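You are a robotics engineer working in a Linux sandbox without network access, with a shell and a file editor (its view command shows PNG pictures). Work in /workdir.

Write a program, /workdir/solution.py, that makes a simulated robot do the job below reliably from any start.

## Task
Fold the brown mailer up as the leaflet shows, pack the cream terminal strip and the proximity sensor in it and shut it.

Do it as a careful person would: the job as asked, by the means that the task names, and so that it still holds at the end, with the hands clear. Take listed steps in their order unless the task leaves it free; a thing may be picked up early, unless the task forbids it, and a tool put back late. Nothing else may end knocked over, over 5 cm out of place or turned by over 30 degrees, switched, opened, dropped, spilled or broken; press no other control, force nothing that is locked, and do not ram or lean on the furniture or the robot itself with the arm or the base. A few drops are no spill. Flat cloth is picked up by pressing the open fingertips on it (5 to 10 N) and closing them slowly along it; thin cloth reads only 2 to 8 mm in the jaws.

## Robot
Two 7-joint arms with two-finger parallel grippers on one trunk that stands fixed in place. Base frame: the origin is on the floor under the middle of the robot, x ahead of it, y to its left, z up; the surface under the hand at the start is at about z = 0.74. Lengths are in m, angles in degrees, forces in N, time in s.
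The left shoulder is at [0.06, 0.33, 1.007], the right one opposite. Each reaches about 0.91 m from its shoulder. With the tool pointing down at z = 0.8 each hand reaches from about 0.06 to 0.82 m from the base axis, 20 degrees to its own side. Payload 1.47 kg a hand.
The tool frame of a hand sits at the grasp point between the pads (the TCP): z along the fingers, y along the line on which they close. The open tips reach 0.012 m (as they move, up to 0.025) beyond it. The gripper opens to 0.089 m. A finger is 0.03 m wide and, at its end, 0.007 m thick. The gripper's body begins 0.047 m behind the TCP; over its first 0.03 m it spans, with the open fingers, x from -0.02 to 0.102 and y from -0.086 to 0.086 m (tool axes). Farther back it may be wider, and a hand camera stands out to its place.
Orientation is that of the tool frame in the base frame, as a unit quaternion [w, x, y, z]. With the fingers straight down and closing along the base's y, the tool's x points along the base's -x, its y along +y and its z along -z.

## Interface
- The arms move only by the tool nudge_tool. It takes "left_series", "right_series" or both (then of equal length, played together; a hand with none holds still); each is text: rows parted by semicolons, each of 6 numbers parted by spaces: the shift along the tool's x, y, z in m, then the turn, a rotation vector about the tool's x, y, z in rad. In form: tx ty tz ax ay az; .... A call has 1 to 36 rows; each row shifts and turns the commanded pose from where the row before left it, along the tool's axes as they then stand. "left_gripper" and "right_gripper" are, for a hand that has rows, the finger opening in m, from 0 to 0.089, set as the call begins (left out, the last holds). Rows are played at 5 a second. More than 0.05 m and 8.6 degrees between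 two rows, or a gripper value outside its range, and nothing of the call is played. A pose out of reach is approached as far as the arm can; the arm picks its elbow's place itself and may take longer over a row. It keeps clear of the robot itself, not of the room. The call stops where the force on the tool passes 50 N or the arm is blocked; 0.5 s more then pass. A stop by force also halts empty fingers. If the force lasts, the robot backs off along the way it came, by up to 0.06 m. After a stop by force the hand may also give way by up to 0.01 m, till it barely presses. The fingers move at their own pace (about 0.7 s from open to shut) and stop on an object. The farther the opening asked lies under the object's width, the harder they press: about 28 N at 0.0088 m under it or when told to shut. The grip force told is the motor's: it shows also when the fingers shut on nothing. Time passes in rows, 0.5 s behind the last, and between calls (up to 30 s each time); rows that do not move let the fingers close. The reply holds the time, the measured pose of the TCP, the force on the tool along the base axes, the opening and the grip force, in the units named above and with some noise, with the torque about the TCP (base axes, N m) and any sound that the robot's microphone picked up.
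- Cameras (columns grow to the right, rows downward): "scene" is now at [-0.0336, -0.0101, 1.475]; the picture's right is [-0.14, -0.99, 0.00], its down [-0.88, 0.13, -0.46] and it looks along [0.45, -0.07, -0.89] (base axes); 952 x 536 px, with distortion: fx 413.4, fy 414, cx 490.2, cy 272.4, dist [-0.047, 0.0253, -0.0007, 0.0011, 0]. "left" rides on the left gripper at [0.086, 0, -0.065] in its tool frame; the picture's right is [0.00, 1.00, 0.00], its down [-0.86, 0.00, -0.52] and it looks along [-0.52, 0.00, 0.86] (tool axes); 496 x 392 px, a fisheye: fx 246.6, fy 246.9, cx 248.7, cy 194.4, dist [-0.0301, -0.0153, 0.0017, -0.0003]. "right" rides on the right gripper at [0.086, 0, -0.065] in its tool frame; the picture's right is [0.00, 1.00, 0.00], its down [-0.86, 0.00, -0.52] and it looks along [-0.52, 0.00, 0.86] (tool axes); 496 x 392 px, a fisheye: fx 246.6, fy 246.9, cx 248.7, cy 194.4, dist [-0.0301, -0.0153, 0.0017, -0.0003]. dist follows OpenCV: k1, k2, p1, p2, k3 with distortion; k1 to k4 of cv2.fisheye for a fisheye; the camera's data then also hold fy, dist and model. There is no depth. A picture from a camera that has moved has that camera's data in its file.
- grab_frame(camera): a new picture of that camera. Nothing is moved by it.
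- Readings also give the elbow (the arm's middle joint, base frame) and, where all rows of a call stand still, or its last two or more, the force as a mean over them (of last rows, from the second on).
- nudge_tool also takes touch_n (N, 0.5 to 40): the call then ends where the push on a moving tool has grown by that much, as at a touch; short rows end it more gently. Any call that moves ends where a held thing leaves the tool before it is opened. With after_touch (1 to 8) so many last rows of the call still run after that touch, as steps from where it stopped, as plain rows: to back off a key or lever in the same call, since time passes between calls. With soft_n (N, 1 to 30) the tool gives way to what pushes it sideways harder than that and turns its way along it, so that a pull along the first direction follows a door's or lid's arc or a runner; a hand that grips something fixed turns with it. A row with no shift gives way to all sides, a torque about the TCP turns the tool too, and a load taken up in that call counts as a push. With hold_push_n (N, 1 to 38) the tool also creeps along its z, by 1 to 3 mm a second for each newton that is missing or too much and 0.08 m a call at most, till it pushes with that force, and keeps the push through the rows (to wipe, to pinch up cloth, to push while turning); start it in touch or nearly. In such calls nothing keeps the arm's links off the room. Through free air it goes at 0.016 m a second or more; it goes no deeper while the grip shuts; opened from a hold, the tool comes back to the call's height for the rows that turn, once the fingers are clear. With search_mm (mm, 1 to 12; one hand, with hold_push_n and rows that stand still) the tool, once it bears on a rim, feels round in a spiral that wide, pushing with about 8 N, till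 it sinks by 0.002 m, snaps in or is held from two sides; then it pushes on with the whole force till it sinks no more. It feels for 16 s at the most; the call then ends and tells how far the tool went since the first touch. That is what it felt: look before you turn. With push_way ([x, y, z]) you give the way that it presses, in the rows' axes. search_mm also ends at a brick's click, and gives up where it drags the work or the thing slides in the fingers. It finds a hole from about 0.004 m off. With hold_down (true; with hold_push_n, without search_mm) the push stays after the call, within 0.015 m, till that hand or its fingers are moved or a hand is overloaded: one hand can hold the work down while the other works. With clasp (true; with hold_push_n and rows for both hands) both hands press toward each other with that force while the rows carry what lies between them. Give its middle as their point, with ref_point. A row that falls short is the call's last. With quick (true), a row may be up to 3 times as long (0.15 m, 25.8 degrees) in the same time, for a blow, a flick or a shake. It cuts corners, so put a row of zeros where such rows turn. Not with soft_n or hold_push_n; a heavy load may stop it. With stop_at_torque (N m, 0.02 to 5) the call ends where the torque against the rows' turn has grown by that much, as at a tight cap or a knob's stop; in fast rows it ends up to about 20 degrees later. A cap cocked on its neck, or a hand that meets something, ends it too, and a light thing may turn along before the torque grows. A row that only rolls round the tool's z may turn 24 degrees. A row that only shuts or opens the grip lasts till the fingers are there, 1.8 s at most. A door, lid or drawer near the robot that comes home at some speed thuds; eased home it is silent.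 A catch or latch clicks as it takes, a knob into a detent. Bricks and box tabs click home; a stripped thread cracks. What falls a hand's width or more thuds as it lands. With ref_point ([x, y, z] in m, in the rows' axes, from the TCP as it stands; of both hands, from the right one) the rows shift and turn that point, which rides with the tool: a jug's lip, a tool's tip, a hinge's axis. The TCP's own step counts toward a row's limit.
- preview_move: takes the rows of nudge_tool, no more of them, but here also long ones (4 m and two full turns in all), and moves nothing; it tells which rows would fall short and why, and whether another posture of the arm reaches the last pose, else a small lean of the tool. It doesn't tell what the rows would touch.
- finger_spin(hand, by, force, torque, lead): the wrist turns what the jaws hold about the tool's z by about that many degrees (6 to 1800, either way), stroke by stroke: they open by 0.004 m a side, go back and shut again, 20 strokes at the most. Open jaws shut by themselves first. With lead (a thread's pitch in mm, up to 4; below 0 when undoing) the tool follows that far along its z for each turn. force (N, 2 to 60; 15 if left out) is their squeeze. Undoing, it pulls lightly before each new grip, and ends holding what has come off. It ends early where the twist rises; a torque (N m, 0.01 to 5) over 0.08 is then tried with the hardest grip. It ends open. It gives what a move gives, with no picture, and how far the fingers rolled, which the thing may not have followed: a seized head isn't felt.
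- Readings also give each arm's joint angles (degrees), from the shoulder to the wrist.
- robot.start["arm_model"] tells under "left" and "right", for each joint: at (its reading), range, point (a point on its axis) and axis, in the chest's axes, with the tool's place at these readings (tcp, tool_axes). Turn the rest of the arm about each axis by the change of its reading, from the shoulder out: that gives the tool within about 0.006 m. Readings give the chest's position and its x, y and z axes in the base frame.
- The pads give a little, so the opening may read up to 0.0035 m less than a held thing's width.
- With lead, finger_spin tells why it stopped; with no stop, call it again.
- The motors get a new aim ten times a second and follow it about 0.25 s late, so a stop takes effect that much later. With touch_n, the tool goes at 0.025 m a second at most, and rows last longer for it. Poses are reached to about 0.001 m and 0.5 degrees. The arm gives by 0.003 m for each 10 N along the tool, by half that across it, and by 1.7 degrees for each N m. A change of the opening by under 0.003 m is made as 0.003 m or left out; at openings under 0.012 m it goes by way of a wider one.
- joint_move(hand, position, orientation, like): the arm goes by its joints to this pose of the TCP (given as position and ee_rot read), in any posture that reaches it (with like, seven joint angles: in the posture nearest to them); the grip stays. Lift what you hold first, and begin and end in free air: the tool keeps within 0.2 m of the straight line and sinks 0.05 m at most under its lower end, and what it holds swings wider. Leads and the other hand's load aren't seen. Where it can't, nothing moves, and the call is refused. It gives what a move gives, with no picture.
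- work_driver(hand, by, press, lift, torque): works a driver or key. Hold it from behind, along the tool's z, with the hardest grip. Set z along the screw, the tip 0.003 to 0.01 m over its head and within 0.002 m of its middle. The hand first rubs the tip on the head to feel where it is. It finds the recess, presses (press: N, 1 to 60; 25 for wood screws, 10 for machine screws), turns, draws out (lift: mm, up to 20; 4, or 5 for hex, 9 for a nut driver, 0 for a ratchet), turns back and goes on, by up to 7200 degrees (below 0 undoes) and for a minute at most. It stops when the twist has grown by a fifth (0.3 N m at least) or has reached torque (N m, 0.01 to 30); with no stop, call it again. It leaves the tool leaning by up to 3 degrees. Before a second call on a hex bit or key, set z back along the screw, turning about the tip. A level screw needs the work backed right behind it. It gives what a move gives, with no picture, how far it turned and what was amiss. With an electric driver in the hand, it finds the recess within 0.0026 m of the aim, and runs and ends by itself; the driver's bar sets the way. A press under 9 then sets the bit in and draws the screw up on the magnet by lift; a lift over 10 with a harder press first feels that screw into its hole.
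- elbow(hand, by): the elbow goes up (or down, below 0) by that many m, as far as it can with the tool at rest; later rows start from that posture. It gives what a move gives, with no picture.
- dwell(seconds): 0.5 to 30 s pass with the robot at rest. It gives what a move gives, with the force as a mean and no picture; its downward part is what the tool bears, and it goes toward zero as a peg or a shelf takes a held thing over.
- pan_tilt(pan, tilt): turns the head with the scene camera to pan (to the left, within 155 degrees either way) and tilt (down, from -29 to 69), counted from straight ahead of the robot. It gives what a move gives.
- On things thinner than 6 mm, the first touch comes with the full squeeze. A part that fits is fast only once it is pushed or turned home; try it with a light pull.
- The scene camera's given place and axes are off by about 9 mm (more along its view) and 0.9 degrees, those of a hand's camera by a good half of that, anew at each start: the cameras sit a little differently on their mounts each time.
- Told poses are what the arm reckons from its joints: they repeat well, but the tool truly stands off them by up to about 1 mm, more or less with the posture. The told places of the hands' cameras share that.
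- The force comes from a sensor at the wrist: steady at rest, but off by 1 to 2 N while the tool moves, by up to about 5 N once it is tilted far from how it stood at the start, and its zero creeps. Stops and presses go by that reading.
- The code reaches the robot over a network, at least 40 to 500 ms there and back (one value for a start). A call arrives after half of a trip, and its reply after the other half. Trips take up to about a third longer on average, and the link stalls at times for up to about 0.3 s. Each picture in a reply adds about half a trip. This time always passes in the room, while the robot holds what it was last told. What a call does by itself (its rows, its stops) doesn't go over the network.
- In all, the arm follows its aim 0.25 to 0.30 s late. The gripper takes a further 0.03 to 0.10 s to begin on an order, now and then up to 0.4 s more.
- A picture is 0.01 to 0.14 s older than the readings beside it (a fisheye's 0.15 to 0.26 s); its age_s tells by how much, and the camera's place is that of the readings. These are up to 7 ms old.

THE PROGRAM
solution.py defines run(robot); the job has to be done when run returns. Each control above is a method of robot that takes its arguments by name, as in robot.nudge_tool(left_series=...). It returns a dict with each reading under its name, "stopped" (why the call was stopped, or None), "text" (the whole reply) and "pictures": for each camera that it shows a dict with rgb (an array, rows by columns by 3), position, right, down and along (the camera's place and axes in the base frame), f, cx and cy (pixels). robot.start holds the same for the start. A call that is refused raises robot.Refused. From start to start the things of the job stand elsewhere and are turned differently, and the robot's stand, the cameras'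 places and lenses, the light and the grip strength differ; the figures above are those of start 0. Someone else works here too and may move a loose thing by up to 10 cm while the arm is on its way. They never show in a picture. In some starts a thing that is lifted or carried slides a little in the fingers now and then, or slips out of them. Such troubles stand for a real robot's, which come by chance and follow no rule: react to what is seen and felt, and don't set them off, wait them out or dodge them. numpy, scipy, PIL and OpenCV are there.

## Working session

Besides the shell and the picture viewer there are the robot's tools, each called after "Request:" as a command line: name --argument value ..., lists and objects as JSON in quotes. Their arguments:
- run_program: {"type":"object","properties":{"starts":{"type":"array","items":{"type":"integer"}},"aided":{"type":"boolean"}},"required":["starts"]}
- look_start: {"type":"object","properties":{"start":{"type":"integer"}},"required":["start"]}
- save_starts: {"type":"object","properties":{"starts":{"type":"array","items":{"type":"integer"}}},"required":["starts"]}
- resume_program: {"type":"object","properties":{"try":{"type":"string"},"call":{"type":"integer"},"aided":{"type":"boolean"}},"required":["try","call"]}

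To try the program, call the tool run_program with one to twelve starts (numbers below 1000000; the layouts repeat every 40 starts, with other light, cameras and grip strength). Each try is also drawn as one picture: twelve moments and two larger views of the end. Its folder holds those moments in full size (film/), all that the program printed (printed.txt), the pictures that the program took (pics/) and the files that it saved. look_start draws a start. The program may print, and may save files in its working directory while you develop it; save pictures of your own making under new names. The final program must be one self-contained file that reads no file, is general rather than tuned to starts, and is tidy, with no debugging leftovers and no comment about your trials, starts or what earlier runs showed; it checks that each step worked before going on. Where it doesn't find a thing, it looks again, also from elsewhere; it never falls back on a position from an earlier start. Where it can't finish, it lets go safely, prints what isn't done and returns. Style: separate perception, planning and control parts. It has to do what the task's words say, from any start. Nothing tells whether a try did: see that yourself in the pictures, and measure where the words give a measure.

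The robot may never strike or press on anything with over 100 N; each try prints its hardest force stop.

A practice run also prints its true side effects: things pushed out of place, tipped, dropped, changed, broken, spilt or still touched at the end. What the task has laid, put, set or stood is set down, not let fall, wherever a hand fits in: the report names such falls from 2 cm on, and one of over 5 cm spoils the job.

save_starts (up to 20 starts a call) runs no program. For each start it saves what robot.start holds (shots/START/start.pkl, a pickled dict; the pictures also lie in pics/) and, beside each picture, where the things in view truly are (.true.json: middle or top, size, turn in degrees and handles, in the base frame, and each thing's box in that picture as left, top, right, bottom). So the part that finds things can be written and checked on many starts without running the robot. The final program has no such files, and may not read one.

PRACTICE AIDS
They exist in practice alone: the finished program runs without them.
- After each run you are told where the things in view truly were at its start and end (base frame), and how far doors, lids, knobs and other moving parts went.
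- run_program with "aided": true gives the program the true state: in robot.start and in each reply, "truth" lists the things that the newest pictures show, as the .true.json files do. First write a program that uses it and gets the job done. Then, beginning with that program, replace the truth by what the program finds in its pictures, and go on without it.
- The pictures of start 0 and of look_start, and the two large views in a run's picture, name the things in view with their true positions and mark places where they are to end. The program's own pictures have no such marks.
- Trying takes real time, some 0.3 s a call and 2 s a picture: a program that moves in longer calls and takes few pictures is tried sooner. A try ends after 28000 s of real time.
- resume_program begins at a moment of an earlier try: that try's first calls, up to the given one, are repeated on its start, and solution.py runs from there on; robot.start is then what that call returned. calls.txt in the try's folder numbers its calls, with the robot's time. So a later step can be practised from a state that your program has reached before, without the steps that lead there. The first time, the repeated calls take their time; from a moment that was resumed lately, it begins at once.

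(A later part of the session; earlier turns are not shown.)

Request:
run_program --starts '[6,8,16,41,42,43]' --aided true

```text
start 6: the program ran to its end; ended at 1022 s after 402 calls; force stops 0; side effects: none; picture: runs/048_start6/film.png
truly, at the start (base frame, m): brown mailer middle [0.385, -0.051, 0.741], turned -93.0 degrees; cream terminal strip middle [0.385, 0.306, 0.748], turned -76.0 degrees; brown mailer inside top [0.389, -0.051, 0.743], turned -93.0 degrees; proximity sensor middle [0.378, -0.373, 0.752], turned -107.0 degrees; brown mailer left wall top middle [0.392, 0.109, 0.741], turned to 0.0 degrees (shut 90.0, open 0.0); brown mailer left outer wall middle [0.391, 0.074, 0.741], turned to -0.0 degrees (shut 90.0, open 0.0); brown mailer left inner wall middle [0.394, 0.143, 0.741], turned to 0.0 degrees (shut 90.0, open 0.0); brown mailer left front ear middle [0.304, 0.068, 0.741], turned to -0.0 degrees (shut 90.0, open 0.0); brown mailer left back ear middle [0.477, 0.06, 0.741], turned to 0.0 degrees (shut 90.0, open 0.0); brown mailer right inner wall middle [0.376, -0.245, 0.741], turned to 0.0 degrees (shut 90.0, open 0.0); brown mailer right wall top middle [0.378, -0.211, 0.741], turned to 0.0 degrees (shut 90.0, open 0.0); brown mailer right outer wall middle [0.379, -0.176, 0.741], turned to -0.0 degrees (shut 90.0, open 0.0); brown mailer right back ear middle [0.466, -0.17, 0.741], turned to 0.0 degrees (shut 90.0, open 0.0); brown mailer right front ear middle [0.293, -0.162, 0.741], turned to -0.0 degrees (shut 90.0, open 0.0); brown mailer front wall middle [0.297, -0.047, 0.741], turned to 0.0 degrees (shut 90.0, open 0.0); brown mailer back wall middle [0.473, -0.055, 0.741], turned to -0.0 degrees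 (shut 90.0, open 0.0)
truly, at the end (base frame, m): grey t-shirt middle [0.557, 0.417, 0.784], its own corners (two of the hem, then the upper outer ends) [[0.566, 0.323, 0.744], [0.538, 0.428, 0.742], [0.686, 0.337, 0.752], [0.497, 0.348, 0.741]], the middle of its top edge [0.589, 0.528, 0.744], 12% lying open; brown mailer right wall top middle [0.438, -0.077, 0.805], turned to 87.1 degrees (shut 90.0, open 0.0); brown mailer left wall top middle [0.42, 0.103, 0.805], turned to 88.5 degrees (shut 90.0, open 0.0); yellow cloth middle [0.516, -0.529, 0.757], its own corners [[0.617, -0.504, 0.748], [0.597, -0.584, 0.741], [0.464, -0.565, 0.741], [0.467, -0.429, 0.741]], 29% lying open; brown mailer right outer wall middle [0.438, -0.08, 0.773], turned to 89.6 degrees (shut 90.0, open 0.0); brown mailer left outer wall middle [0.42, 0.106, 0.773], turned to 89.6 degrees (shut 90.0, open 0.0); brown mailer right inner wall middle [0.437, -0.073, 0.774], turned to 92.3 degrees (shut 90.0, open 0.0); brown mailer left inner wall middle [0.42, 0.099, 0.774], turned to 90.8 degrees (shut 90.0, open 0.0); brown mailer left lid wing middle [0.422, 0.089, 0.78], turned to 103.2 degrees (shut 90.0, open 0.0); folded grey t-shirt middle [0.403, 0.681, 0.769], turned -89.0 degrees; brown mailer lid middle [0.429, 0.013, 0.802], turned to 91.4 degrees (shut 90.0, open 0.0); folded grey t-shirt middle [0.409, 0.688, 0.75], turned -91.0 degrees; brown mailer front wall middle [0.372, 0.007, 0.773], turned to 89.4 degrees (shut 90.0, open 0.0); brown mailer tuck flap middle [0.375, 0.008, 0.772], turned to 88.1 degrees (shut 90.0, open 0.0)
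truly, parts that move: brown mailer left wall top turns from 90 (shut) to 0 (open) degrees: 0 at the start, 0 to 99.4 on the way, 88.5 at the end; brown mailer left outer wall turns from 90 (shut) to 0 (open) degrees: -0 at the start, -0 to 90.4 on the way, 89.6 at the end; brown mailer left inner wall turns from 90 (shut) to 0 (open) degrees: 0 at the start, 0 to 109 on the way, 90.8 at the end; brown mailer left front ear turns from 90 (shut) to 0 (open) degrees: -0 at the start, -12.3 to 139.6 on the way, 89.5 at the end; brown mailer left back ear turns from 90 (shut) to 0 (open) degrees: 0 at the start, -4.8 to 138.4 on the way, 89.5 at the end; brown mailer right inner wall turns from 90 (shut) to 0 (open) degrees: 0 at the start, 0 to 108.1 on the way, 92.3 at the end; brown mailer right wall top turns from 90 (shut) to 0 (open) degrees: 0 at the start, 0 to 99 on the way, 87.1 at the end; brown mailer right outer wall turns from 90 (shut) to 0 (open) degrees: -0 at the start, -0 to 90.4 on the way, 89.6 at the end
The mailer is folded, packed and shut.

start 8: the program ran to its end; ended at 915 s after 383 calls; force stops 0; side effects: none; picture: runs/048_start8/film.png
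truly, at the start (base frame, m): brown mailer middle [0.312, -0.092, 0.741], turned -99.0 degrees; cream terminal strip middle [0.382, 0.216, 0.748], turned -102.0 degrees; brown mailer inside top [0.316, -0.093, 0.743], turned -99.0 degrees; proximity sensor middle [0.372, -0.416, 0.752], turned -61.0 degrees; brown mailer left back ear middle [0.415, 0.008, 0.741], turned to 0.0 degrees (shut 90.0, open 0.0); brown mailer left lid wing middle [0.501, -0.015, 0.741], turned to 0.0 degrees (shut 90.0, open 0.0); brown mailer left wall top middle [0.336, 0.066, 0.741], turned to 0.0 degrees (shut 90.0, open 0.0); brown mailer left outer wall middle [0.331, 0.031, 0.741], turned to -0.0 degrees (shut 90.0, open 0.0); brown mailer left inner wall middle [0.341, 0.099, 0.741], turned to 0.0 degrees (shut 90.0, open 0.0); brown mailer back wall middle [0.399, -0.106, 0.741], turned to -0.0 degrees (shut 90.0, open 0.0); brown mailer lid middle [0.485, -0.119, 0.741], turned to -0.0 degrees (shut 90.0, open 0.0); brown mailer tuck flap middle [0.566, -0.131, 0.741], turned to -0.0 degrees (shut 90.0, open 0.0); brown mailer right back ear middle [0.381, -0.219, 0.741], turned to 0.0 degrees (shut 90.0, open 0.0); brown mailer left front ear middle [0.244, 0.034, 0.741], turned to -0.0 degrees (shut 90.0, open 0.0); brown mailer right wall top middle [0.288, -0.251, 0.741], turned to 0.0 degrees (shut 90.0, open 0.0); brown mailer right inner wall middle [0.283, -0.284, 0.741], turned to 0.0 degrees (shut 90.0, open 0.0)
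truly, at the end (base frame, m): yellow cloth middle [0.516, -0.529, 0.757], its own corners [[0.617, -0.504, 0.748], [0.597, -0.584, 0.741], [0.464, -0.565, 0.741], [0.467, -0.429, 0.741]], 29% lying open; grey t-shirt middle [0.557, 0.417, 0.784], its own corners (two of the hem, then the upper outer ends) [[0.566, 0.323, 0.744], [0.538, 0.428, 0.742], [0.686, 0.337, 0.752], [0.497, 0.348, 0.741]], the middle of its top edge [0.589, 0.528, 0.744], 12% lying open; brown mailer left wall top middle [0.434, 0.019, 0.805], turned to 86.8 degrees (shut 90.0, open 0.0); brown mailer right wall top middle [0.421, -0.161, 0.805], turned to 84.9 degrees (shut 90.0, open 0.0); brown mailer left outer wall middle [0.435, 0.022, 0.773], turned to 89.6 degrees (shut 90.0, open 0.0); brown mailer left inner wall middle [0.434, 0.015, 0.774], turned to 92.5 degrees (shut 90.0, open 0.0); brown mailer right outer wall middle [0.421, -0.164, 0.773], turned to 89.6 degrees (shut 90.0, open 0.0); brown mailer right inner wall middle [0.421, -0.157, 0.774], turned to 94.4 degrees (shut 90.0, open 0.0); brown mailer lid middle [0.428, -0.071, 0.802], turned to 91.5 degrees (shut 90.0, open 0.0); brown mailer front wall middle [0.371, -0.067, 0.773], turned to 89.4 degrees (shut 90.0, open 0.0)
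truly, parts that move: brown mailer left back ear turns from 90 (shut) to 0 (open) degrees: 0 at the start, -5.2 to 131.3 on the way, 89.5 at the end; brown mailer left lid wing turns from 90 (shut) to 0 (open) degrees: 0 at the start, 0 to 172 on the way, 103.2 at the end; brown mailer left wall top turns from 90 (shut) to 0 (open) degrees: 0 at the start, 0 to 98.6 on the way, 86.8 at the end; brown mailer left outer wall turns from 90 (shut) to 0 (open) degrees: -0 at the start, -0 to 90.4 on the way, 89.6 at the end; brown mailer left inner wall turns from 90 (shut) to 0 (open) degrees: 0 at the start, 0 to 109.1 on the way, 92.5 at the end; brown mailer back wall turns from 90 (shut) to 0 (open) degrees: -0 at the start, -0 to 138.2 on the way, 91 at the end; brown mailer lid turns from 90 (shut) to 0 (open) degrees: -0 at the start, -1.5 to 91.5 on the way, 91.5 at the end; brown mailer tuck flap turns from 90 (shut) to 0 (open) degrees: -0 at the start, -0 to 122 on the way, 88.1 at the end
The mailer is folded, packed and shut.

start 16: the program ran to its end; ended at 1001 s after 399 calls; force stops 0; side effects: none; picture: runs/048_start16/film.png
truly, at the start (base frame, m): brown mailer middle [0.595, 0.032, 0.741], turned -72.0 degrees; cream terminal strip middle [0.627, 0.361, 0.748], turned 45.0 degrees; brown mailer inside top [0.599, 0.033, 0.743], turned -72.0 degrees; proximity sensor middle [0.624, -0.271, 0.752], turned -71.0 degrees; brown mailer left inner wall middle [0.534, 0.216, 0.741], turned to 0.0 degrees (shut 90.0, open 0.0); brown mailer left front ear middle [0.477, 0.113, 0.741], turned to -0.0 degrees (shut 90.0, open 0.0); brown mailer left wall top middle [0.544, 0.183, 0.741], turned to 0.0 degrees (shut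 90.0, open 0.0); brown mailer left outer wall middle [0.556, 0.15, 0.741], turned to -0.0 degrees (shut 90.0, open 0.0); brown mailer left back ear middle [0.641, 0.168, 0.741], turned to 0.0 degrees (shut 90.0, open 0.0); brown mailer front wall middle [0.512, 0.004, 0.741], turned to 0.0 degrees (shut 90.0, open 0.0)
truly, at the end (base frame, m): brown mailer middle [0.504, 0.001, 0.741], turned -90.0 degrees; cream terminal strip middle [0.513, 0.021, 0.751], turned -3.0 degrees; brown mailer inside top [0.508, 0.001, 0.743], turned -90.0 degrees; proximity sensor middle [0.458, -0.198, 0.752], turned 177.0 degrees; brown mailer left lid wing middle [0.561, 0.106, 0.86], turned to 0.1 degrees (shut 90.0, open 0.0); brown mailer right lid wing middle [0.561, -0.104, 0.86], turned to 0.3 degrees (shut 90.0, open 0.0); brown mailer left wall top middle [0.504, 0.091, 0.805], turned to 86.8 degrees (shut 90.0, open 0.0); brown mailer right wall top middle [0.504, -0.089, 0.805], turned to 81.8 degrees (shut 90.0, open 0.0); brown mailer left outer wall middle [0.504, 0.094, 0.773], turned to 89.6 degrees (shut 90.0, open 0.0); brown mailer right outer wall middle [0.504, -0.093, 0.773], turned to 89.6 degrees (shut 90.0, open 0.0); brown mailer left inner wall middle [0.504, 0.087, 0.774], turned to 92.5 degrees (shut 90.0, open 0.0); brown mailer right inner wall middle [0.504, -0.086, 0.774], turned to 97.5 degrees (shut 90.0, open 0.0); brown mailer tuck flap middle [0.561, 0.001, 0.942], turned to 1.2 degrees (shut 90.0, open 0.0)
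truly, parts that move: brown mailer left inner wall turns from 90 (shut) to 0 (open) degrees: 0 at the start, 0 to 109.1 on the way, 92.5 at the end; brown mailer left front ear turns from 90 (shut) to 0 (open) degrees: -0 at the start, -13.5 to 145 on the way, 89.5 at the end; brown mailer left wall top turns from 90 (shut) to 0 (open) degrees: 0 at the start, 0 to 99.2 on the way, 86.8 at the end; brown mailer left outer wall turns from 90 (shut) to 0 (open) degrees: -0 at the start, -0 to 90.4 on the way, 89.6 at the end; brown mailer left back ear turns from 90 (shut) to 0 (open) degrees: 0 at the start, -4.9 to 136.8 on the way, 89.5 at the end; brown mailer front wall turns from 90 (shut) to 0 (open) degrees: 0 at the start, 0 to 142.9 on the way, 90 at the end; brown mailer right front ear turns from 90 (shut) to 0 (open) degrees: -0 at the start, -13.5 to 147.4 on the way, 89.5 at the end; brown mailer back wall turns from 90 (shut) to 0 (open) degrees: -0 at the start, -0 to 138 on the way, 89.5 at the end
Stopped: the proximity sensor does not get into the mailer. Not done: pack the parts; fold the wings and the tuck; shut the lid.

start 41: the program ran to its end; ended at 985 s after 377 calls; force stops 0; side effects: none; picture: runs/048_start41/film.png
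truly, at the start (base frame, m): brown mailer middle [0.361, -0.122, 0.741], turned -111.0 degrees; cream terminal strip middle [0.343, 0.205, 0.748], turned 163.0 degrees; brown mailer inside top [0.365, -0.124, 0.743], turned -111.0 degrees; proximity sensor middle [0.346, -0.423, 0.752], turned -68.0 degrees; brown mailer left back ear middle [0.483, -0.045, 0.741], turned to 0.0 degrees (shut 90.0, open 0.0); brown mailer left wall top middle [0.417, 0.027, 0.741], turned to 0.0 degrees (shut 90.0, open 0.0); brown mailer left outer wall middle [0.405, -0.005, 0.741], turned to -0.0 degrees (shut 90.0, open 0.0); brown mailer left inner wall middle [0.43, 0.059, 0.741], turned to 0.0 degrees (shut 90.0, open 0.0); brown mailer left lid wing middle [0.562, -0.085, 0.741], turned to 0.0 degrees (shut 90.0, open 0.0); brown mailer left front ear middle [0.321, 0.016, 0.741], turned to -0.0 degrees (shut 90.0, open 0.0); brown mailer back wall middle [0.444, -0.153, 0.741], turned to -0.0 degrees (shut 90.0, open 0.0); brown mailer lid middle [0.524, -0.184, 0.741], turned to -0.0 degrees (shut 90.0, open 0.0); yellow cloth middle [0.516, -0.58, 0.757], its own corners [[0.617, -0.554, 0.748], [0.596, -0.635, 0.741], [0.464, -0.615, 0.741], [0.467, -0.479, 0.741]], 29% lying open; brown mailer front wall middle [0.279, -0.091, 0.741], turned to 0.0 degrees (shut 90.0, open 0.0); brown mailer tuck flap middle [0.602, -0.213, 0.741], turned to -0.0 degrees (shut 90.0, open 0.0); brown mailer right back ear middle [0.402, -0.26, 0.741], turned to 0.0 degrees (shut 90.0, open 0.0)
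truly, at the end (base frame, m): grey t-shirt middle [0.557, 0.367, 0.784], its own corners (two of the hem, then the upper outer ends) [[0.566, 0.273, 0.744], [0.538, 0.377, 0.742], [0.686, 0.286, 0.752], [0.498, 0.298, 0.741]], the middle of its top edge [0.59, 0.477, 0.744], 12% lying open; brown mailer left wall top middle [0.416, 0.032, 0.805], turned to 86.6 degrees (shut 90.0, open 0.0); brown mailer right wall top middle [0.414, -0.149, 0.805], turned to 89.4 degrees (shut 90.0, open 0.0); yellow cloth middle [0.516, -0.58, 0.757], its own corners [[0.617, -0.554, 0.748], [0.596, -0.635, 0.741], [0.464, -0.615, 0.741], [0.467, -0.479, 0.741]], 29% lying open; brown mailer left outer wall middle [0.416, 0.035, 0.773], turned to 89.6 degrees (shut 90.0, open 0.0); brown mailer right outer wall middle [0.414, -0.152, 0.773], turned to 89.6 degrees (shut 90.0, open 0.0); brown mailer left inner wall middle [0.416, 0.028, 0.774], turned to 92.8 degrees (shut 90.0, open 0.0); brown mailer right inner wall middle [0.414, -0.145, 0.774], turned to 90.0 degrees (shut 90.0, open 0.0); brown mailer lid middle [0.416, -0.058, 0.802], turned to 91.4 degrees (shut 90.0, open 0.0); folded grey t-shirt middle [0.404, 0.631, 0.769], turned -89.0 degrees
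truly, parts that move: brown mailer left back ear turns from 90 (shut) to 0 (open) degrees: 0 at the start, -5.5 to 127.5 on the way, 89.5 at the end; brown mailer left wall top turns from 90 (shut) to 0 (open) degrees: 0 at the start, 0 to 98.9 on the way, 86.6 at the end; brown mailer left outer wall turns from 90 (shut) to 0 (open) degrees: -0 at the start, -0 to 90.4 on the way, 89.6 at the end; brown mailer left inner wall turns from 90 (shut) to 0 (open) degrees: 0 at the start, 0 to 109.2 on the way, 92.8 at the end; brown mailer left lid wing turns from 90 (shut) to 0 (open) degrees: 0 at the start, 0 to 172 on the way, 103.2 at the end; brown mailer left front ear turns from 90 (shut) to 0 (open) degrees: -0 at the start, -11.6 to 144.1 on the way, 89.5 at the end; brown mailer back wall turns from 90 (shut) to 0 (open) degrees: -0 at the start, -0 to 138.4 on the way, 91.1 at the end; brown mailer lid turns from 90 (shut) to 0 (open) degrees: -0 at the start, -1.6 to 91.4 on the way, 91.4 at the end
The mailer is folded, packed and shut.

start 42: the program ran to its end; ended at 998 s after 344 calls; force stops 0; side effects: none; picture: runs/048_start42/film.png
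truly, at the start (base frame, m): brown mailer middle [0.376, -0.091, 0.741], turned -64.0 degrees; cream terminal strip middle [0.376, 0.298, 0.748], turned 144.0 degrees; brown mailer inside top [0.379, -0.089, 0.743], turned -64.0 degrees; proximity sensor middle [0.341, -0.375, 0.752], turned -83.0 degrees; brown mailer left lid wing middle [0.486, 0.081, 0.741], turned to 0.0 degrees (shut 90.0, open 0.0); brown mailer left back ear middle [0.402, 0.051, 0.741], turned to 0.0 degrees (shut 90.0, open 0.0); brown mailer right front ear middle [0.349, -0.232, 0.741], turned to -0.0 degrees (shut 90.0, open 0.0); brown mailer lid middle [0.532, -0.013, 0.741], turned to -0.0 degrees (shut 90.0, open 0.0); brown mailer right wall top middle [0.447, -0.234, 0.741], turned to 0.0 degrees (shut 90.0, open 0.0); brown mailer right outer wall middle [0.431, -0.203, 0.741], turned to -0.0 degrees (shut 90.0, open 0.0); brown mailer right inner wall middle [0.462, -0.265, 0.741], turned to 0.0 degrees (shut 90.0, open 0.0); brown mailer left wall top middle [0.305, 0.053, 0.741], turned to 0.0 degrees (shut 90.0, open 0.0); brown mailer left outer wall middle [0.32, 0.021, 0.741], turned to -0.0 degrees (shut 90.0, open 0.0); brown mailer back wall middle [0.455, -0.052, 0.741], turned to -0.0 degrees (shut 90.0, open 0.0); brown mailer left inner wall middle [0.289, 0.083, 0.741], turned to 0.0 degrees (shut 90.0, open 0.0); brown mailer tuck flap middle [0.606, 0.023, 0.741], turned to -0.0 degrees (shut 90.0, open 0.0)
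truly, at the end (base frame, m): brown mailer middle [0.42, 0.016, 0.741], turned -84.0 degrees; cream terminal strip middle [0.301, 0.265, 0.748], turned 141.0 degrees; brown mailer inside top [0.424, 0.016, 0.743], turned -84.0 degrees; proximity sensor middle [0.341, -0.375, 0.752], turned -83.0 degrees; grey t-shirt middle [0.557, 0.417, 0.784], its own corners (two of the hem, then the upper outer ends) [[0.566, 0.323, 0.744], [0.538, 0.428, 0.742], [0.686, 0.337, 0.752], [0.497, 0.348, 0.741]], the middle of its top edge [0.589, 0.528, 0.744], 12% lying open; brown mailer right lid wing middle [0.488, -0.082, 0.86], turned to 0.1 degrees (shut 90.0, open 0.0); brown mailer left lid wing middle [0.464, 0.127, 0.86], turned to 0.5 degrees (shut 90.0, open 0.0); brown mailer right wall top middle [0.43, -0.074, 0.805], turned to 86.6 degrees (shut 90.0, open 0.0); yellow cloth middle [0.516, -0.529, 0.757], its own corners [[0.617, -0.504, 0.748], [0.597, -0.584, 0.741], [0.464, -0.565, 0.741], [0.467, -0.429, 0.741]], 29% lying open; brown mailer tuck flap middle [0.475, 0.022, 0.942], turned to 1.4 degrees (shut 90.0, open 0.0); brown mailer right outer wall middle [0.43, -0.077, 0.773], turned to 89.6 degrees (shut 90.0, open 0.0); brown mailer right inner wall middle [0.429, -0.07, 0.774], turned to 92.7 degrees (shut 90.0, open 0.0); brown mailer left wall top middle [0.409, 0.106, 0.805], turned to 85.1 degrees (shut 90.0, open 0.0); folded grey t-shirt middle [0.403, 0.681, 0.769], turned -89.0 degrees; brown mailer left outer wall middle [0.409, 0.109, 0.773], turned to 89.6 degrees (shut 90.0, open 0.0); brown mailer lid middle [0.476, 0.022, 0.859], turned to 1.0 degrees (shut 90.0, open 0.0)
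truly, parts that move: brown mailer left lid wing turns from 90 (shut) to 0 (open) degrees: 0 at the start, 0 to 0.6 on the way, 0.5 at the end; brown mailer left back ear turns from 90 (shut) to 0 (open) degrees: 0 at the start, -3.8 to 139.8 on the way, 89.5 at the end; brown mailer right front ear turns from 90 (shut) to 0 (open) degrees: -0 at the start, -13.6 to 142.6 on the way, 89.5 at the end; brown mailer lid turns from 90 (shut) to 0 (open) degrees: -0 at the start, -0 to 5.8 on the way, 1 at the end; brown mailer right wall top turns from 90 (shut) to 0 (open) degrees: 0 at the start, 0 to 98.8 on the way, 86.6 at the end; brown mailer right outer wall turns from 90 (shut) to 0 (open) degrees: -0 at the start, -0 to 90.4 on the way, 89.6 at the end; brown mailer right inner wall turns from 90 (shut) to 0 (open) degrees: 0 at the start, 0 to 109.8 on the way, 92.7 at the end; brown mailer left wall top turns from 90 (shut) to 0 (open) degrees: 0 at the start, 0 to 99.7 on the way, 85.1 at the end
Stopped: the terminal strip does not get into the mailer. Not done: pack the parts; fold the wings and the tuck; shut the lid.

start 43: the program ran to its end; ended at 886 s after 315 calls; force stops 0; side effects: none; picture: runs/048_start43/film.png
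truly, at the start (base frame, m): brown mailer middle [0.388, -0.078, 0.741], turned -79.0 degrees; cream terminal strip middle [0.368, 0.289, 0.748], turned 46.0 degrees; brown mailer inside top [0.392, -0.077, 0.743], turned -79.0 degrees; proximity sensor middle [0.386, -0.414, 0.752], turned -66.0 degrees; brown mailer left lid wing middle [0.538, 0.06, 0.741], turned to 0.0 degrees (shut 90.0, open 0.0); brown mailer left back ear middle [0.45, 0.052, 0.741], turned to 0.0 degrees (shut 90.0, open 0.0); brown mailer right wall top middle [0.42, -0.234, 0.741], turned to 0.0 degrees (shut 90.0, open 0.0); brown mailer right outer wall middle [0.413, -0.2, 0.741], turned to -0.0 degrees (shut 90.0, open 0.0); brown mailer left wall top middle [0.356, 0.079, 0.741], turned to 0.0 degrees (shut 90.0, open 0.0); brown mailer left outer wall middle [0.363, 0.045, 0.741], turned to -0.0 degrees (shut 90.0, open 0.0); brown mailer left inner wall middle [0.35, 0.113, 0.741], turned to 0.0 degrees (shut 90.0, open 0.0); brown mailer right inner wall middle [0.427, -0.268, 0.741], turned to 0.0 degrees (shut 90.0, open 0.0); brown mailer lid middle [0.559, -0.043, 0.741], turned to -0.0 degrees (shut 90.0, open 0.0); brown mailer right front ear middle [0.326, -0.207, 0.741], turned to -0.0 degrees (shut 90.0, open 0.0); brown mailer back wall middle [0.474, -0.06, 0.741], turned to -0.0 degrees (shut 90.0, open 0.0); brown mailer right back ear middle [0.496, -0.173, 0.741], turned to 0.0 degrees (shut 90.0, open 0.0)
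truly, at the end (base frame, m): brown mailer middle [0.425, 0.013, 0.741], turned -80.0 degrees; cream terminal strip middle [0.37, 0.27, 0.748], turned 46.0 degrees; brown mailer inside top [0.429, 0.014, 0.743], turned -80.0 degrees; proximity sensor middle [0.386, -0.414, 0.752], turned -66.0 degrees; grey t-shirt middle [0.557, 0.417, 0.784], its own corners (two of the hem, then the upper outer ends) [[0.566, 0.323, 0.744], [0.538, 0.428, 0.742], [0.686, 0.337, 0.752], [0.497, 0.348, 0.741]], the middle of its top edge [0.589, 0.528, 0.744], 12% lying open; brown mailer right lid wing middle [0.504, -0.08, 0.86], turned to 0.4 degrees (shut 90.0, open 0.0); brown mailer right wall top middle [0.441, -0.076, 0.805], turned to 90.1 degrees (shut 90.0, open 0.0); brown mailer left lid wing middle [0.449, 0.099, 0.861], turned to 92.4 degrees (shut 90.0, open 0.0); yellow cloth middle [0.516, -0.529, 0.757], its own corners [[0.617, -0.504, 0.748], [0.597, -0.584, 0.741], [0.464, -0.565, 0.741], [0.467, -0.429, 0.741]], 29% lying open; brown mailer left wall top middle [0.403, 0.143, 0.795], turned to 46.0 degrees (shut 90.0, open 0.0); brown mailer right front ear middle [0.41, -0.081, 0.772], turned to 89.5 degrees (shut 90.0, open 0.0); brown mailer right outer wall middle [0.442, -0.079, 0.773], turned to 89.5 degrees (shut 90.0, open 0.0); brown mailer tuck flap middle [0.49, 0.024, 0.942], turned to 1.0 degrees (shut 90.0, open 0.0); brown mailer right inner wall middle [0.44, -0.072, 0.774], turned to 89.3 degrees (shut 90.0, open 0.0); brown mailer left inner wall middle [0.408, 0.112, 0.804], turned to 71.3 degrees (shut 90.0, open 0.0); folded grey t-shirt middle [0.403, 0.681, 0.769], turned -89.0 degrees
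truly, parts that move: brown mailer left lid wing turns from 90 (shut) to 0 (open) degrees: 0 at the start, 0 to 162.9 on the way, 92.4 at the end; brown mailer left back ear turns from 90 (shut) to 0 (open) degrees: 0 at the start, -5.4 to 129.7 on the way, 85.5 at the end; brown mailer right wall top turns from 90 (shut) to 0 (open) degrees: 0 at the start, 0 to 98.7 on the way, 90.1 at the end; brown mailer right outer wall turns from 90 (shut) to 0 (open) degrees: -0 at the start, -0 to 90.4 on the way, 89.5 at the end; brown mailer left wall top turns from 90 (shut) to 0 (open) degrees: 0 at the start, 0 to 99.8 on the way, 46 at the end; brown mailer left outer wall turns from 90 (shut) to 0 (open) degrees: -0 at the start, -0 to 90.5 on the way, 52 at the end; brown mailer left inner wall turns from 90 (shut) to 0 (open) degrees: 0 at the start, 0 to 105.3 on the way, 71.3 at the end; brown mailer right inner wall turns from 90 (shut) to 0 (open) degrees: 0 at the start, 0 to 104.3 on the way, 89.3 at the end
Stopped: the left side wall does not click home. Not done: fold the ears and the side walls in; pack the parts; fold the wings and the tuck; shut the lid.
```

```bash
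cd /workdir; F="swing\|go_home\|set_out\|look \|withdraw\|look_inside"; sed -n '/== pack/,$p' runs/048_start16/log.txt | dev/c 200 | grep -v "$F\|PLAN" | sed -n '14,60p'
```

```text
246 627s release l p[ 3.4 25. 8.8] o38.7 f[1.5 0.4 0.3] T(489 -3 z0 y-3.0 t0) 
247 630s lay_in/leave l p[ -9.5 22.5 119.3] o38.7 f[1.3 0.6 0. ] T(489 -3 z0 y-3.0 t0) 
250 FIND 489.0 -3.2 -3.4 moved 0.1 err(-0.0 -0.2 -0.4) ag 1.00 cpu 0.3 lid=2 T(489 -3 z0 y-3.0 t0)
 PART terminal strip greyness score 0.77 at 480 21 180 err(-10.0 -1.2 3.0) local [-10.4 23.4]
257 FIND 488.9 -3.3 -3.4 moved 0.1 err(-0.1 -0.3 -0.4) ag 1.00 cpu 0.3 lid=2 T(489 -3 z0 y-3.0 t0)
261 665s reach_for/hover l p[-11.6 25. 122.5] o40.3 f[1.5 0.7 0.3] T(489 -3 z0 y-3.0 t0) 
262 666s lay_in l p[-11.5 25.1 122.8] o40.3 f[1.4 0.6 0.1] T(489 -3 z0 y-3.0 t0) 
263 671s lay_in l p[-10.7 25.5 7.8] o40.3 f[1.6 0.6 0.4] T(489 -3 z0 y-3.0 t0) 
264 673s lay_in l p[-10.4 25.7 7.1] o29.9 f[1.6 0.6 0.8] T(489 -3 z0 y-3.0 t0) 
265 680s carry l p[-14.1 252.7 91.8] o29.9 f[ 1.5 0.6 -0.3] T(489 -3 z0 y-3.0 t0) strip(499 249 z96 y-3 t1) 
266 FIND 488.8 -3.3 -3.4 moved 0.1 err(-0.2 -0.3 -0.4) ag 1.00 cpu 0.3 lid=2 T(489 -3 z0 y-3.0 t0)
 OVERHANG None [ 9.4 -0.1 9.8]
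269 685s carry l p[ 3.3 25. 90.6] o29.9 f[ 1.7 0.4 -0.1] T(490 -3 z0 y-3.0 t0) strip(503 21 z95 y-3 t0) 
270 693s lay_in/lower l p[ 2.9 24.3 6.7] o29.9 f[1.5 0.7 0.4] T(491 -3 z0 y-3.0 t0) strip(503 20 z11 y-3 t0) STOP r 36
271 695s release l p[ 2.7 24.3 7.4] o38.7 f[1.5 0.7 0.2] T(491 -3 z0 y-3.0 t0) 
272 697s lay_in/leave l p[-10.3 23. 119.7] o38.7 f[1.7 0.6 0.2] T(491 -3 z0 y-3.0 t0) 
275 FIND 490.6 -3.3 -3.5 moved 2.1 err(-0.4 -0.3 -0.5) ag 1.00 cpu 0.3 lid=2 T(491 -3 z0 y-3.0 t0)
 PART terminal strip greyness score 0.89 at 503 19 177 err(-0.4 -1.3 0.0) local [10.6 22.7]
282 FIND 490.7 -3.3 -3.5 moved 0.1 err(-0.3 -0.3 -0.5) ag 1.00 cpu 0.3 lid=2 T(491 -3 z0 y-3.0 t0)
 PART proximity sensor float score 0.83 at 622 -270 -69 err(-1.5 1.0 2.5) local [ 148. -258.1]
288 739s reach_for/hover r p[ 144.9 -252.6 122.3] o55.9 f[-0.1 0.1 -0.3] T(491 -3 z0 y-3.0 t0) 
 PART proximity sensor float score 0.86 at 624 -271 -71 err(-0.5 0.0 -0.5) local [ 149.1 -259. ]
291 742s lay_in r p[ 145.7 -253.2 122.9] o55.9 f[ 0.2 0.1 -0.2] T(491 -3 z0 y-3.0 t0) 
292 747s lay_in r p[ 146.5 -254.5 7.4] o55.9 f[ 0.3 0. -0.4] T(491 -3 z0 y-3.0 t0) 
293 748s lay_in r p[ 146.6 -254.8 4.2] o27.6 f[0.1 0. 0.2] T(491 -3 z0 y-3.0 t0) 
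294 754s carry r p[ -15.8 -251.3 91.7] o27.6 f[ 0.1 0.1 -0.8] T(491 -3 z0 y-3.0 t0) sensor(454 -253 z100 y176 t0) 
295 FIND 490.7 -3.6 -3.4 moved 0.7 err(-0.3 -0.6 -0.4) ag 1.00 cpu 0.3 lid=2 T(491 -3 z0 y-3.0 t0)
 OVERHANG 47.0 [ 4.8 0.2 13.7]
298 758s carry r p[ -15. -196. 91.9] o27.6 f[ 0.3 0.1 -0.8] T(491 -3 z0 y-3.0 t0) sensor(459 -198 z100 y176 t0) 
299 766s lay_in/put aside r p[ -15.7 -196.4 6.1] o27.6 f[ 0.4 0.1 -0.7] T(491 -3 z0 y-3.0 t0) sensor(458 -199 z14 y176 t0) 
300 767s lay_in/put aside r p[ -15.5 -196. 4.3] o27.6 f[0.1 0. 0. ] T(491 -3 z0 y-3.0 t0) STOP r 2
301 768s release r p[ -15.4 -195.9 4.9] o36.4 f[ 0.1 0. -0.3] T(491 -3 z0 y-3.0 t0) 
304 FIND 490.6 -3.2 -3.5 moved 0.8 err(-0.4 -0.2 -0.5) ag 1.00 cpu 0.3 lid=2 T(491 -3 z0 y-3.0 t0)
 PART terminal strip greyness score 0.87 at 503 20 176 err(-0.4 -0.2 -1.5) local [10.6 23.7]
 PART proximity sensor greyness score 0.75 at 517 -78 180 err(58.6 119.8 3.0) local [ 30.6 -73.3]
311 FIND 490.6 -3.2 -3.5 moved 0.0 err(-0.4 -0.2 -0.5) ag 1.00 cpu 0.3 lid=2 T(491 -3 z0 y-3.0 t0)
315 801s reach_for/hover r p[ 36.8 -73.6 122.5] o39.3 f[ 0.2 0.4 -0.6] T(491 -3 z0 y-3.0 t0) 
316 802s lay_in r p[ 37.6 -73.1 123.7] o39.3 f[ 0.1 0.3 -0.3] T(491 -3 z0 y-3.0 t0) 
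317 803s lay_in r p[ 38.8 -72.9 118. ] o39.3 f[ 0. -0.1 1.2] T(491 -2 z1 y-3.0 t0) lid=1 STOP r 4
318 804s release r p[ 37.6 -72.8 118.8] o48.4 f[0.2 0.5 2. ] T(491 -2 z0 y-3.0 t0) 
321 FIND 490.7 -2.9 -3.5 moved 0.5 err(-0.3 -0.9 -0.5) ag 1.00 cpu 0.3 lid=2 T(491 -2 z0 y-3.0 t0)
 PART terminal strip greyness score 0.89 at 503 21 177 err(-0.3 1.1 0.0) local [10.5 24.7]
 PART proximity sensor greyness score 0.73 at 466 73 0 err(7.7 271.1 3.0) local [-29.5 74.4]
328 FIND 490.7 -2.9 -3.5 moved 0.0 err(-0.3 -0.9 -0.5) ag 1.00 cpu 0.3 lid=2 T(491 -2 z0 y-3.0 t0)
331 840s reach_for/hover l p[-36.5 72.1 124.9] o39.3 f[1.7 0.3 0.6] T(491 -2 z0 y-3.0 t0) 
332 841s lay_in l p[-36.3 72.4 125.1] o39.3 f[1.7 0.5 0.6] T(491 -2 z0 y-3.0 t0) 
333 844s lay_in l p[-35.6 73.2 68.6] o39.3 f[1.3 0.2 1. ] T(491 -2 z0 y-3.0 t0) STOP r 13
```

```bash
cd /workdir; F="swing\|go_home\|set_out\|look \|withdraw\|look_inside"; sed -n '/== pack/,$p' runs/048_start42/log.txt | dev/c 200 | grep -v "$F\|PLAN" | head -34
```

```text
== pack ()
233 FIND 420.2 16.3 6.7 moved 0.0 err(0.2 -0.7 0.7) ag 0.97 cpu 0.3 lid=1 T(420 17 z0 y6.0 t0)
 PART terminal strip float score 0.92 at 378 298 -36 err(1.5 -0.5 0.0) local [ -9.9 284.3]
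238 710s reach_for/hover l p[-10. 284.5 123.5] o57.6 f[0. 0. 0.] T(420 17 z0 y6.0 t0) 
 PART terminal strip float score 0.89 at 372 298 -35 err(-3.5 0.5 0.5) local [-14.7 285.9]
241 714s lay_in l p[-14.1 285.9 124.2] o57.6 f[-0.1 0.2 0. ] T(420 17 z0 y6.0 t0) 
242 720s lay_in l p[-15.1 286.3 9. ] o57.6 f[-0.2 0.1 0.1] T(420 17 z0 y6.0 t0) strip(301 265 z8 y141 t0) 
243 722s lay_in l p[-15.5 286.8 6.3] o0.0 f[-0.2 0.2 0. ] T(420 17 z0 y6.0 t0) 
244 724s release l p[-15.6 286.9 5.8] o9.9 f[-0.3 0. 0. ] T(420 17 z0 y6.0 t0) 
247 FIND 420.2 16.2 6.6 moved 0.0 err(0.2 -0.8 0.6) ag 0.97 cpu 0.3 lid=1 T(420 17 z0 y6.0 t0)
 PART terminal strip greyness score 0.53 at 396 83 -169 err(95.2 -181.8 50.5) local [-16.1 69.3]
254 FIND 420.2 16.3 6.6 moved 0.1 err(0.2 -0.7 0.6) ag 0.97 cpu 0.3 lid=1 T(420 17 z0 y6.0 t0)
258 763s reach_for/hover l p[-16.7 70.1 124.1] o40.3 f[-0.1 -0.1 0.1] T(420 17 z0 y6.0 t0) 
259 764s lay_in l p[-16.7 69.8 124. ] o40.3 f[0. 0. 0.] T(420 17 z0 y6.0 t0) 
260 768s lay_in l p[-15.7 69.9 69.2] o40.6 f[-0.3 0. 1.7] T(420 17 z0 y6.0 t0) STOP r 13
261 769s release l p[-15.9 69.9 70.3] o49.6 f[0. 0. 0.] T(420 17 z0 y6.0 t0) 
264 FIND 420.0 16.3 6.7 moved 0.3 err(-0.0 -0.7 0.7) ag 0.97 cpu 0.3 lid=1 T(420 17 z0 y6.0 t0)
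 PART terminal strip greyness score 0.54 at 396 83 -169 err(95.0 -181.7 50.5) local [-16.1 69.3]
271 FIND 420.0 16.3 6.6 moved 0.1 err(0.0 -0.7 0.6) ag 0.97 cpu 0.3 lid=1 T(420 17 z0 y6.0 t0)
275 810s reach_for/hover l p[-17.5 69.8 123.5] o40.6 f[-0.1 -0.2 0. ] T(420 17 z0 y6.0 t0) 
276 812s lay_in l p[-17.3 69.8 124. ] o40.6 f[-0.2 -0.1 0.1] T(420 17 z0 y6.0 t0) 
277 815s lay_in l p[-16.4 69.6 69. ] o40.6 f[-0.1 -0.2 1.6] T(420 17 z0 y7.0 t0) STOP r 13
278 817s release l p[-16.8 69.6 70.3] o49.6 f[ 0.1 -0. 0. ] T(419 17 z0 y6.0 t0) 
281 FIND 420.0 16.2 6.7 moved 0.2 err(1.0 -0.8 0.7) ag 0.97 cpu 0.3 lid=1 T(419 17 z0 y6.0 t0)
 PART terminal strip greyness score 0.54 at 396 83 -169 err(95.0 -181.8 50.5) local [-16.1 69.3]
288 FIND 419.9 16.2 6.7 moved 0.0 err(0.9 -0.8 0.7) ag 0.97 cpu 0.3 lid=1 T(419 17 z0 y6.0 t0)
292 859s reach_for/hover l p[-16.8 68.3 124.1] o41.3 f[-0.1 0.1 0. ] T(419 17 z0 y6.0 t0) 
293 860s lay_in l p[-16.5 68.5 124.5] o41.3 f[0. 0.1 0. ] T(419 17 z0 y6.0 t0) 
294 864s lay_in l p[-17.1 68.1 69.1] o41.6 f[-0.7 0.2 1.6] T(419 16 z0 y7.0 t0) STOP r 13
295 865s release l p[-16.3 68.9 70.6] o50.6 f[-0.2 0. 0.2] T(419 17 z0 y6.0 t0) 
298 FIND 419.8 16.0 6.6 moved 0.3 err(0.8 -1.0 0.6) ag 0.97 cpu 0.3 lid=1 T(419 17 z0 y6.0 t0)
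 PART terminal strip greyness score 0.53 at 396 83 -169 err(94.8 -182.0 50.5) local [-16.1 69.3]
305 FIND 419.8 16.0 6.6 moved 0.0 err(0.8 -1.0 0.6) ag 0.97 cpu 0.3 lid=1 T(419 17 z0 y6.0 t0)
309 907s reach_for/hover l p[-16. 69.6 123.8] o41.3 f[0. 0.2 0.3] T(419 17 z0 y6.0 t0) 
```

```bash
cd /workdir; grep -n "roll_in\|pinch" runs/048_start43/log.txt | dev/c 200 | sed -n '30,70p'
```

```text
194:182 504s roll_in/press r p[-12.2 -88.1 71.1] o0.0 f[0.7 0.1 0.5] T(425 13 z1 y9.0 t0) rt=90 ri=89 STOP r 9
206:193 524s pinch r p[-57.7 -26.6 31.8] o2.8 f[ 0.1 0.1 -0.3] T(425 13 z1 y9.0 t0) 
207:194 526s pinch/set r p[-56.7 -26.9 31.9] o2.8 f[-0.4 -0. 1.8] T(425 14 z1 y9.0 t0) F=89 
212:198 536s roll_in r p[-58.4 -34.5 47.4] o2.8 f[ 0.3 -0.1 -0.8] T(425 11 z23 y9.0 t13) 
213:199 538s roll_in/approach l p[ -5. 255.2 47.6] o0.0 f[-0.2 0.5 -0.4] T(425 12 z23 y9.0 t13) 
214:200 540s roll_in/under l p[ -5. 192.5 51.7] o0.0 f[-0.2 0.7 -0.6] T(425 12 z23 y9.0 t13) lo=3 
215:201 543s roll_in r p[-58.1 -26. 32.1] o2.8 f[ 0.5 -0.2 0.2] T(425 14 z2 y9.0 t0) lo=26 lt=8 li=7 
216:202 546s roll_in/raise l p[ -3.9 140.2 98.1] o0.0 f[-0.7 1. -0.8] T(425 13 z1 y9.0 t0) lbe=86 lo=62 
217:203 547s roll_in l p[ -4.9 161.7 74.6] o59.5 f[-0.3 1.3 -0.5] T(425 14 z1 y9.0 t0) lt=6 
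218:204 552s roll_in/over l p[-3.7 69.7 61.6] o63.7 f[0.2 2.3 4.2] T(425 12 z1 y9.0 t0) lfe=90 lbe=90 lo=90 lt=38 li=13 lw=162 
219:205 565s roll_in l dwel p[-4.6 70.2 59.2] o62.3 f[-1.1 1.7 2.1] T(426 13 z1 y9.0 t0) lt=52 li=11 
220:206 566s roll_in l p[-3.9 69.7 43.6] o61.9 f[-1. 1.3 2.3] T(425 13 z1 y9.0 t0) B=87 lt=89 lw=98 
221:207 568s roll_in l p[-3.3 70.3 40.3] o56.7 f[-0.5 1.4 3.9] T(426 13 z1 y9.0 t0) lt=99 li=13 
222:208 569s roll_in l p[-3.3 71.6 37.8] o51.4 f[-0.9 1.5 5.8] T(426 12 z1 y9.0 t0) li=27 
223:209 570s roll_in l p[-3.1 74.3 33.6] o45.5 f[-1.4 3.1 8.1] T(426 12 z1 y9.0 t0) li=48 
224:210 572s roll_in l p[-3.3 76.5 31.5] o41.6 f[-0.8 -0.2 11.8] T(426 12 z1 y9.0 t0) li=60 lw=106 
225:211 573s roll_in l p[-3.1 78.1 30.6] o41.3 f[ 0.5 -3.2 12.7] T(425 13 z1 y9.0 t0) lw=115 
226:212 574s roll_in l p[-3.3 79.9 29.9] o40.9 f[ 0.1 -4.4 10. ] T(425 14 z1 y9.0 t0) li=62 lw=123 
227:213 575s roll_in l p[-3.8 81.6 30.1] o40.9 f[-0.2 -7.2 7.8] T(425 16 z1 y10.0 t0) 
228:214 576s roll_in l p[-4.2 84. 30.7] o39.9 f[-1.3 -9.3 4. ] T(424 18 z1 y10.0 t0) 
229:215 578s roll_in l p[-4.5 80.3 33.4] o38.1 f[-0.3 -1.5 1.3] T(425 14 z1 y10.0 t0) lw=118 
230:216 580s roll_in l p[-4.5 80.3 33.4] o38.1 f[-0.2 -1.5 1.4] T(425 14 z1 y10.0 t0) 
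231:217 581s roll_in l p[-4.5 80.3 33.4] o38.1 f[ 0. -1.6 1.4] T(425 14 z1 y10.0 t0) 
232:218 582s roll_in l p[-4.5 80.3 33.5] o38.1 f[ 0.2 -1.4 1.5] T(425 14 z1 y10.0 t0) 
233:219 583s roll_in l p[-4.5 80.3 33.5] o38.1 f[-0. -1.4 1.6] T(425 14 z1 y10.0 t0) 
234:220 584s roll_in l p[-4.5 80.3 33.5] o38.1 f[ 0. -1.5 1.6] T(425 14 z1 y10.0 t0) 
235:221 585s roll_in l p[-4.5 80.3 33.5] o38.1 f[ 0. -1.5 1.6] T(425 14 z1 y10.0 t0) 
236:222 586s roll_in l p[-4.5 80.3 33.5] o38.1 f[ 0. -1.5 1.7] T(425 14 z1 y10.0 t0) 
237:223 588s roll_in l p[-4.5 80.3 33.5] o38.1 f[ 0. -1.5 1.7] T(425 14 z1 y10.0 t0) 
238:224 589s roll_in l p[-4.5 80.3 33.5] o38.1 f[-0.1 -1.5 1.7] T(425 14 z1 y10.0 t0) 
239:225 590s roll_in l p[-4.5 80.3 33.5] o38.1 f[ 0. -1.6 1.7] T(425 14 z1 y10.0 t0) 
240:226 591s roll_in l p[-4.5 80.3 33.5] o38.1 f[ 0. -1.5 1.6] T(425 14 z1 y10.0 t0) 
241:227 592s roll_in l p[-4.5 80.3 33.5] o38.1 f[-0.1 -1.5 1.8] T(425 14 z1 y10.0 t0) 
242:228 593s roll_in l p[-4.5 89.5 60.3] o22.4 f[-1. -0. -0.2] T(426 14 z1 y9.0 t0) lo=85 lt=78 li=46 lw=98 STOP r 3: the held thing left the tool;
243:229 594s roll_in l p[-4.9 89.8 87.6] o21.7 f[-0.2 0.1 -0.6] T(425 14 z1 y10.0 t0) lfe=88 lbe=88 lo=73 lt=66 li=38 
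244:230 596s roll_in/clear l p[-14.9 90.1 83. ] o0.0 f[-0.1 0.1 -0.2] T(425 14 z1 y10.0 t0) lw=96 
245:231 598s roll_in/press l p[-14.6 89.7 66.4] o0.0 f[-1.4 4.7 12.1] T(425 14 z1 y10.0 t0) lt=74 
251:236 608s roll_in r p[-57.8 -34.8 47. ] o2.8 f[ 0.5 0.1 -0.6] T(426 11 z23 y10.0 t13) 
252:237 611s roll_in/approach l p[ -6.1 254.4 48.1] o0.0 f[-0.4 0.7 -0.5] T(426 12 z24 y10.0 t13) 
253:238 613s roll_in/under l p[ -5.8 191.8 52.3] o0.0 f[-0.1 0.5 -0.5] T(426 12 z24 y10.0 t13) 
254:239 616s roll_in r p[-56.9 -25.8 31.5] o2.8 f[-0.1 0. -0.6] T(426 14 z1 y10.0 t0) 
```

```bash
cd /workdir; ls; ls src; wc -l src/*; ls runs | tail -12; cat dev/b.sh; cat dev/ed.py
```

```text
__pycache__
dev
pics
runs
shots
solution.py
src
start0
v
a_geometry.py
b_mailer.py
c_perception.py
d_ways.py
e_postures.py
f_control.py
g_job.py
  108 src/a_geometry.py
  104 src/b_mailer.py
  316 src/c_perception.py
  352 src/d_ways.py
  186 src/e_postures.py
  132 src/f_control.py
  591 src/g_job.py
 1789 total
047_start13
047_start16
047_start20
047_start25
047_start6
047_start8
048_start16
048_start41
048_start42
048_start43
048_start6
048_start8
#!/bin/bash
# b.sh final | b.sh [until] [run after]
cd /workdir
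if [ "$1" = final ]; then cat src/[a-z]_*.py > solution.py; else
python3 - "$@" <<'PY' > /tmp/cfg.py
import sys,pickle,base64
a=sys.argv[1:]+['']*3
print('\nUNTIL=%r\nAFTER=%r'%(a[0],a[2]))
if a[2]:
    model,st=pickle.load(open('runs/%s/states.pkl'%a[1],'rb'))
    print('STATE=%r'%base64.b64encode(pickle.dumps((model,st[a[2]])))); print('resume at call',st[a[2]][0],file=sys.stderr)
PY
cat src/[a-z]_*.py /tmp/cfg.py dev/hook.py > solution.py; fi
python3 -m py_compile solution.py
def sub(path, old, new):
    s=open(path).read(); assert s.count(old)==1,(path,old[:50],s.count(old)); open(path,'w').write(s.replace(old,new))
def between(path, a, b, new):
    s=open(path).read(); assert s.count(a)==1,(path,a,s.count(a)); i=s.index(a); j=s.index(b,i) if b else len(s); open(path,'w').write(s[:i]+new+s[j:])
A,B,P,W,K,C,J=['/workdir/src/'+n for n in 'a_geometry.py b_mailer.py c_perception.py d_ways.py e_postures.py f_control.py g_job.py'.split()]
H='/workdir/dev/hook.py'
```

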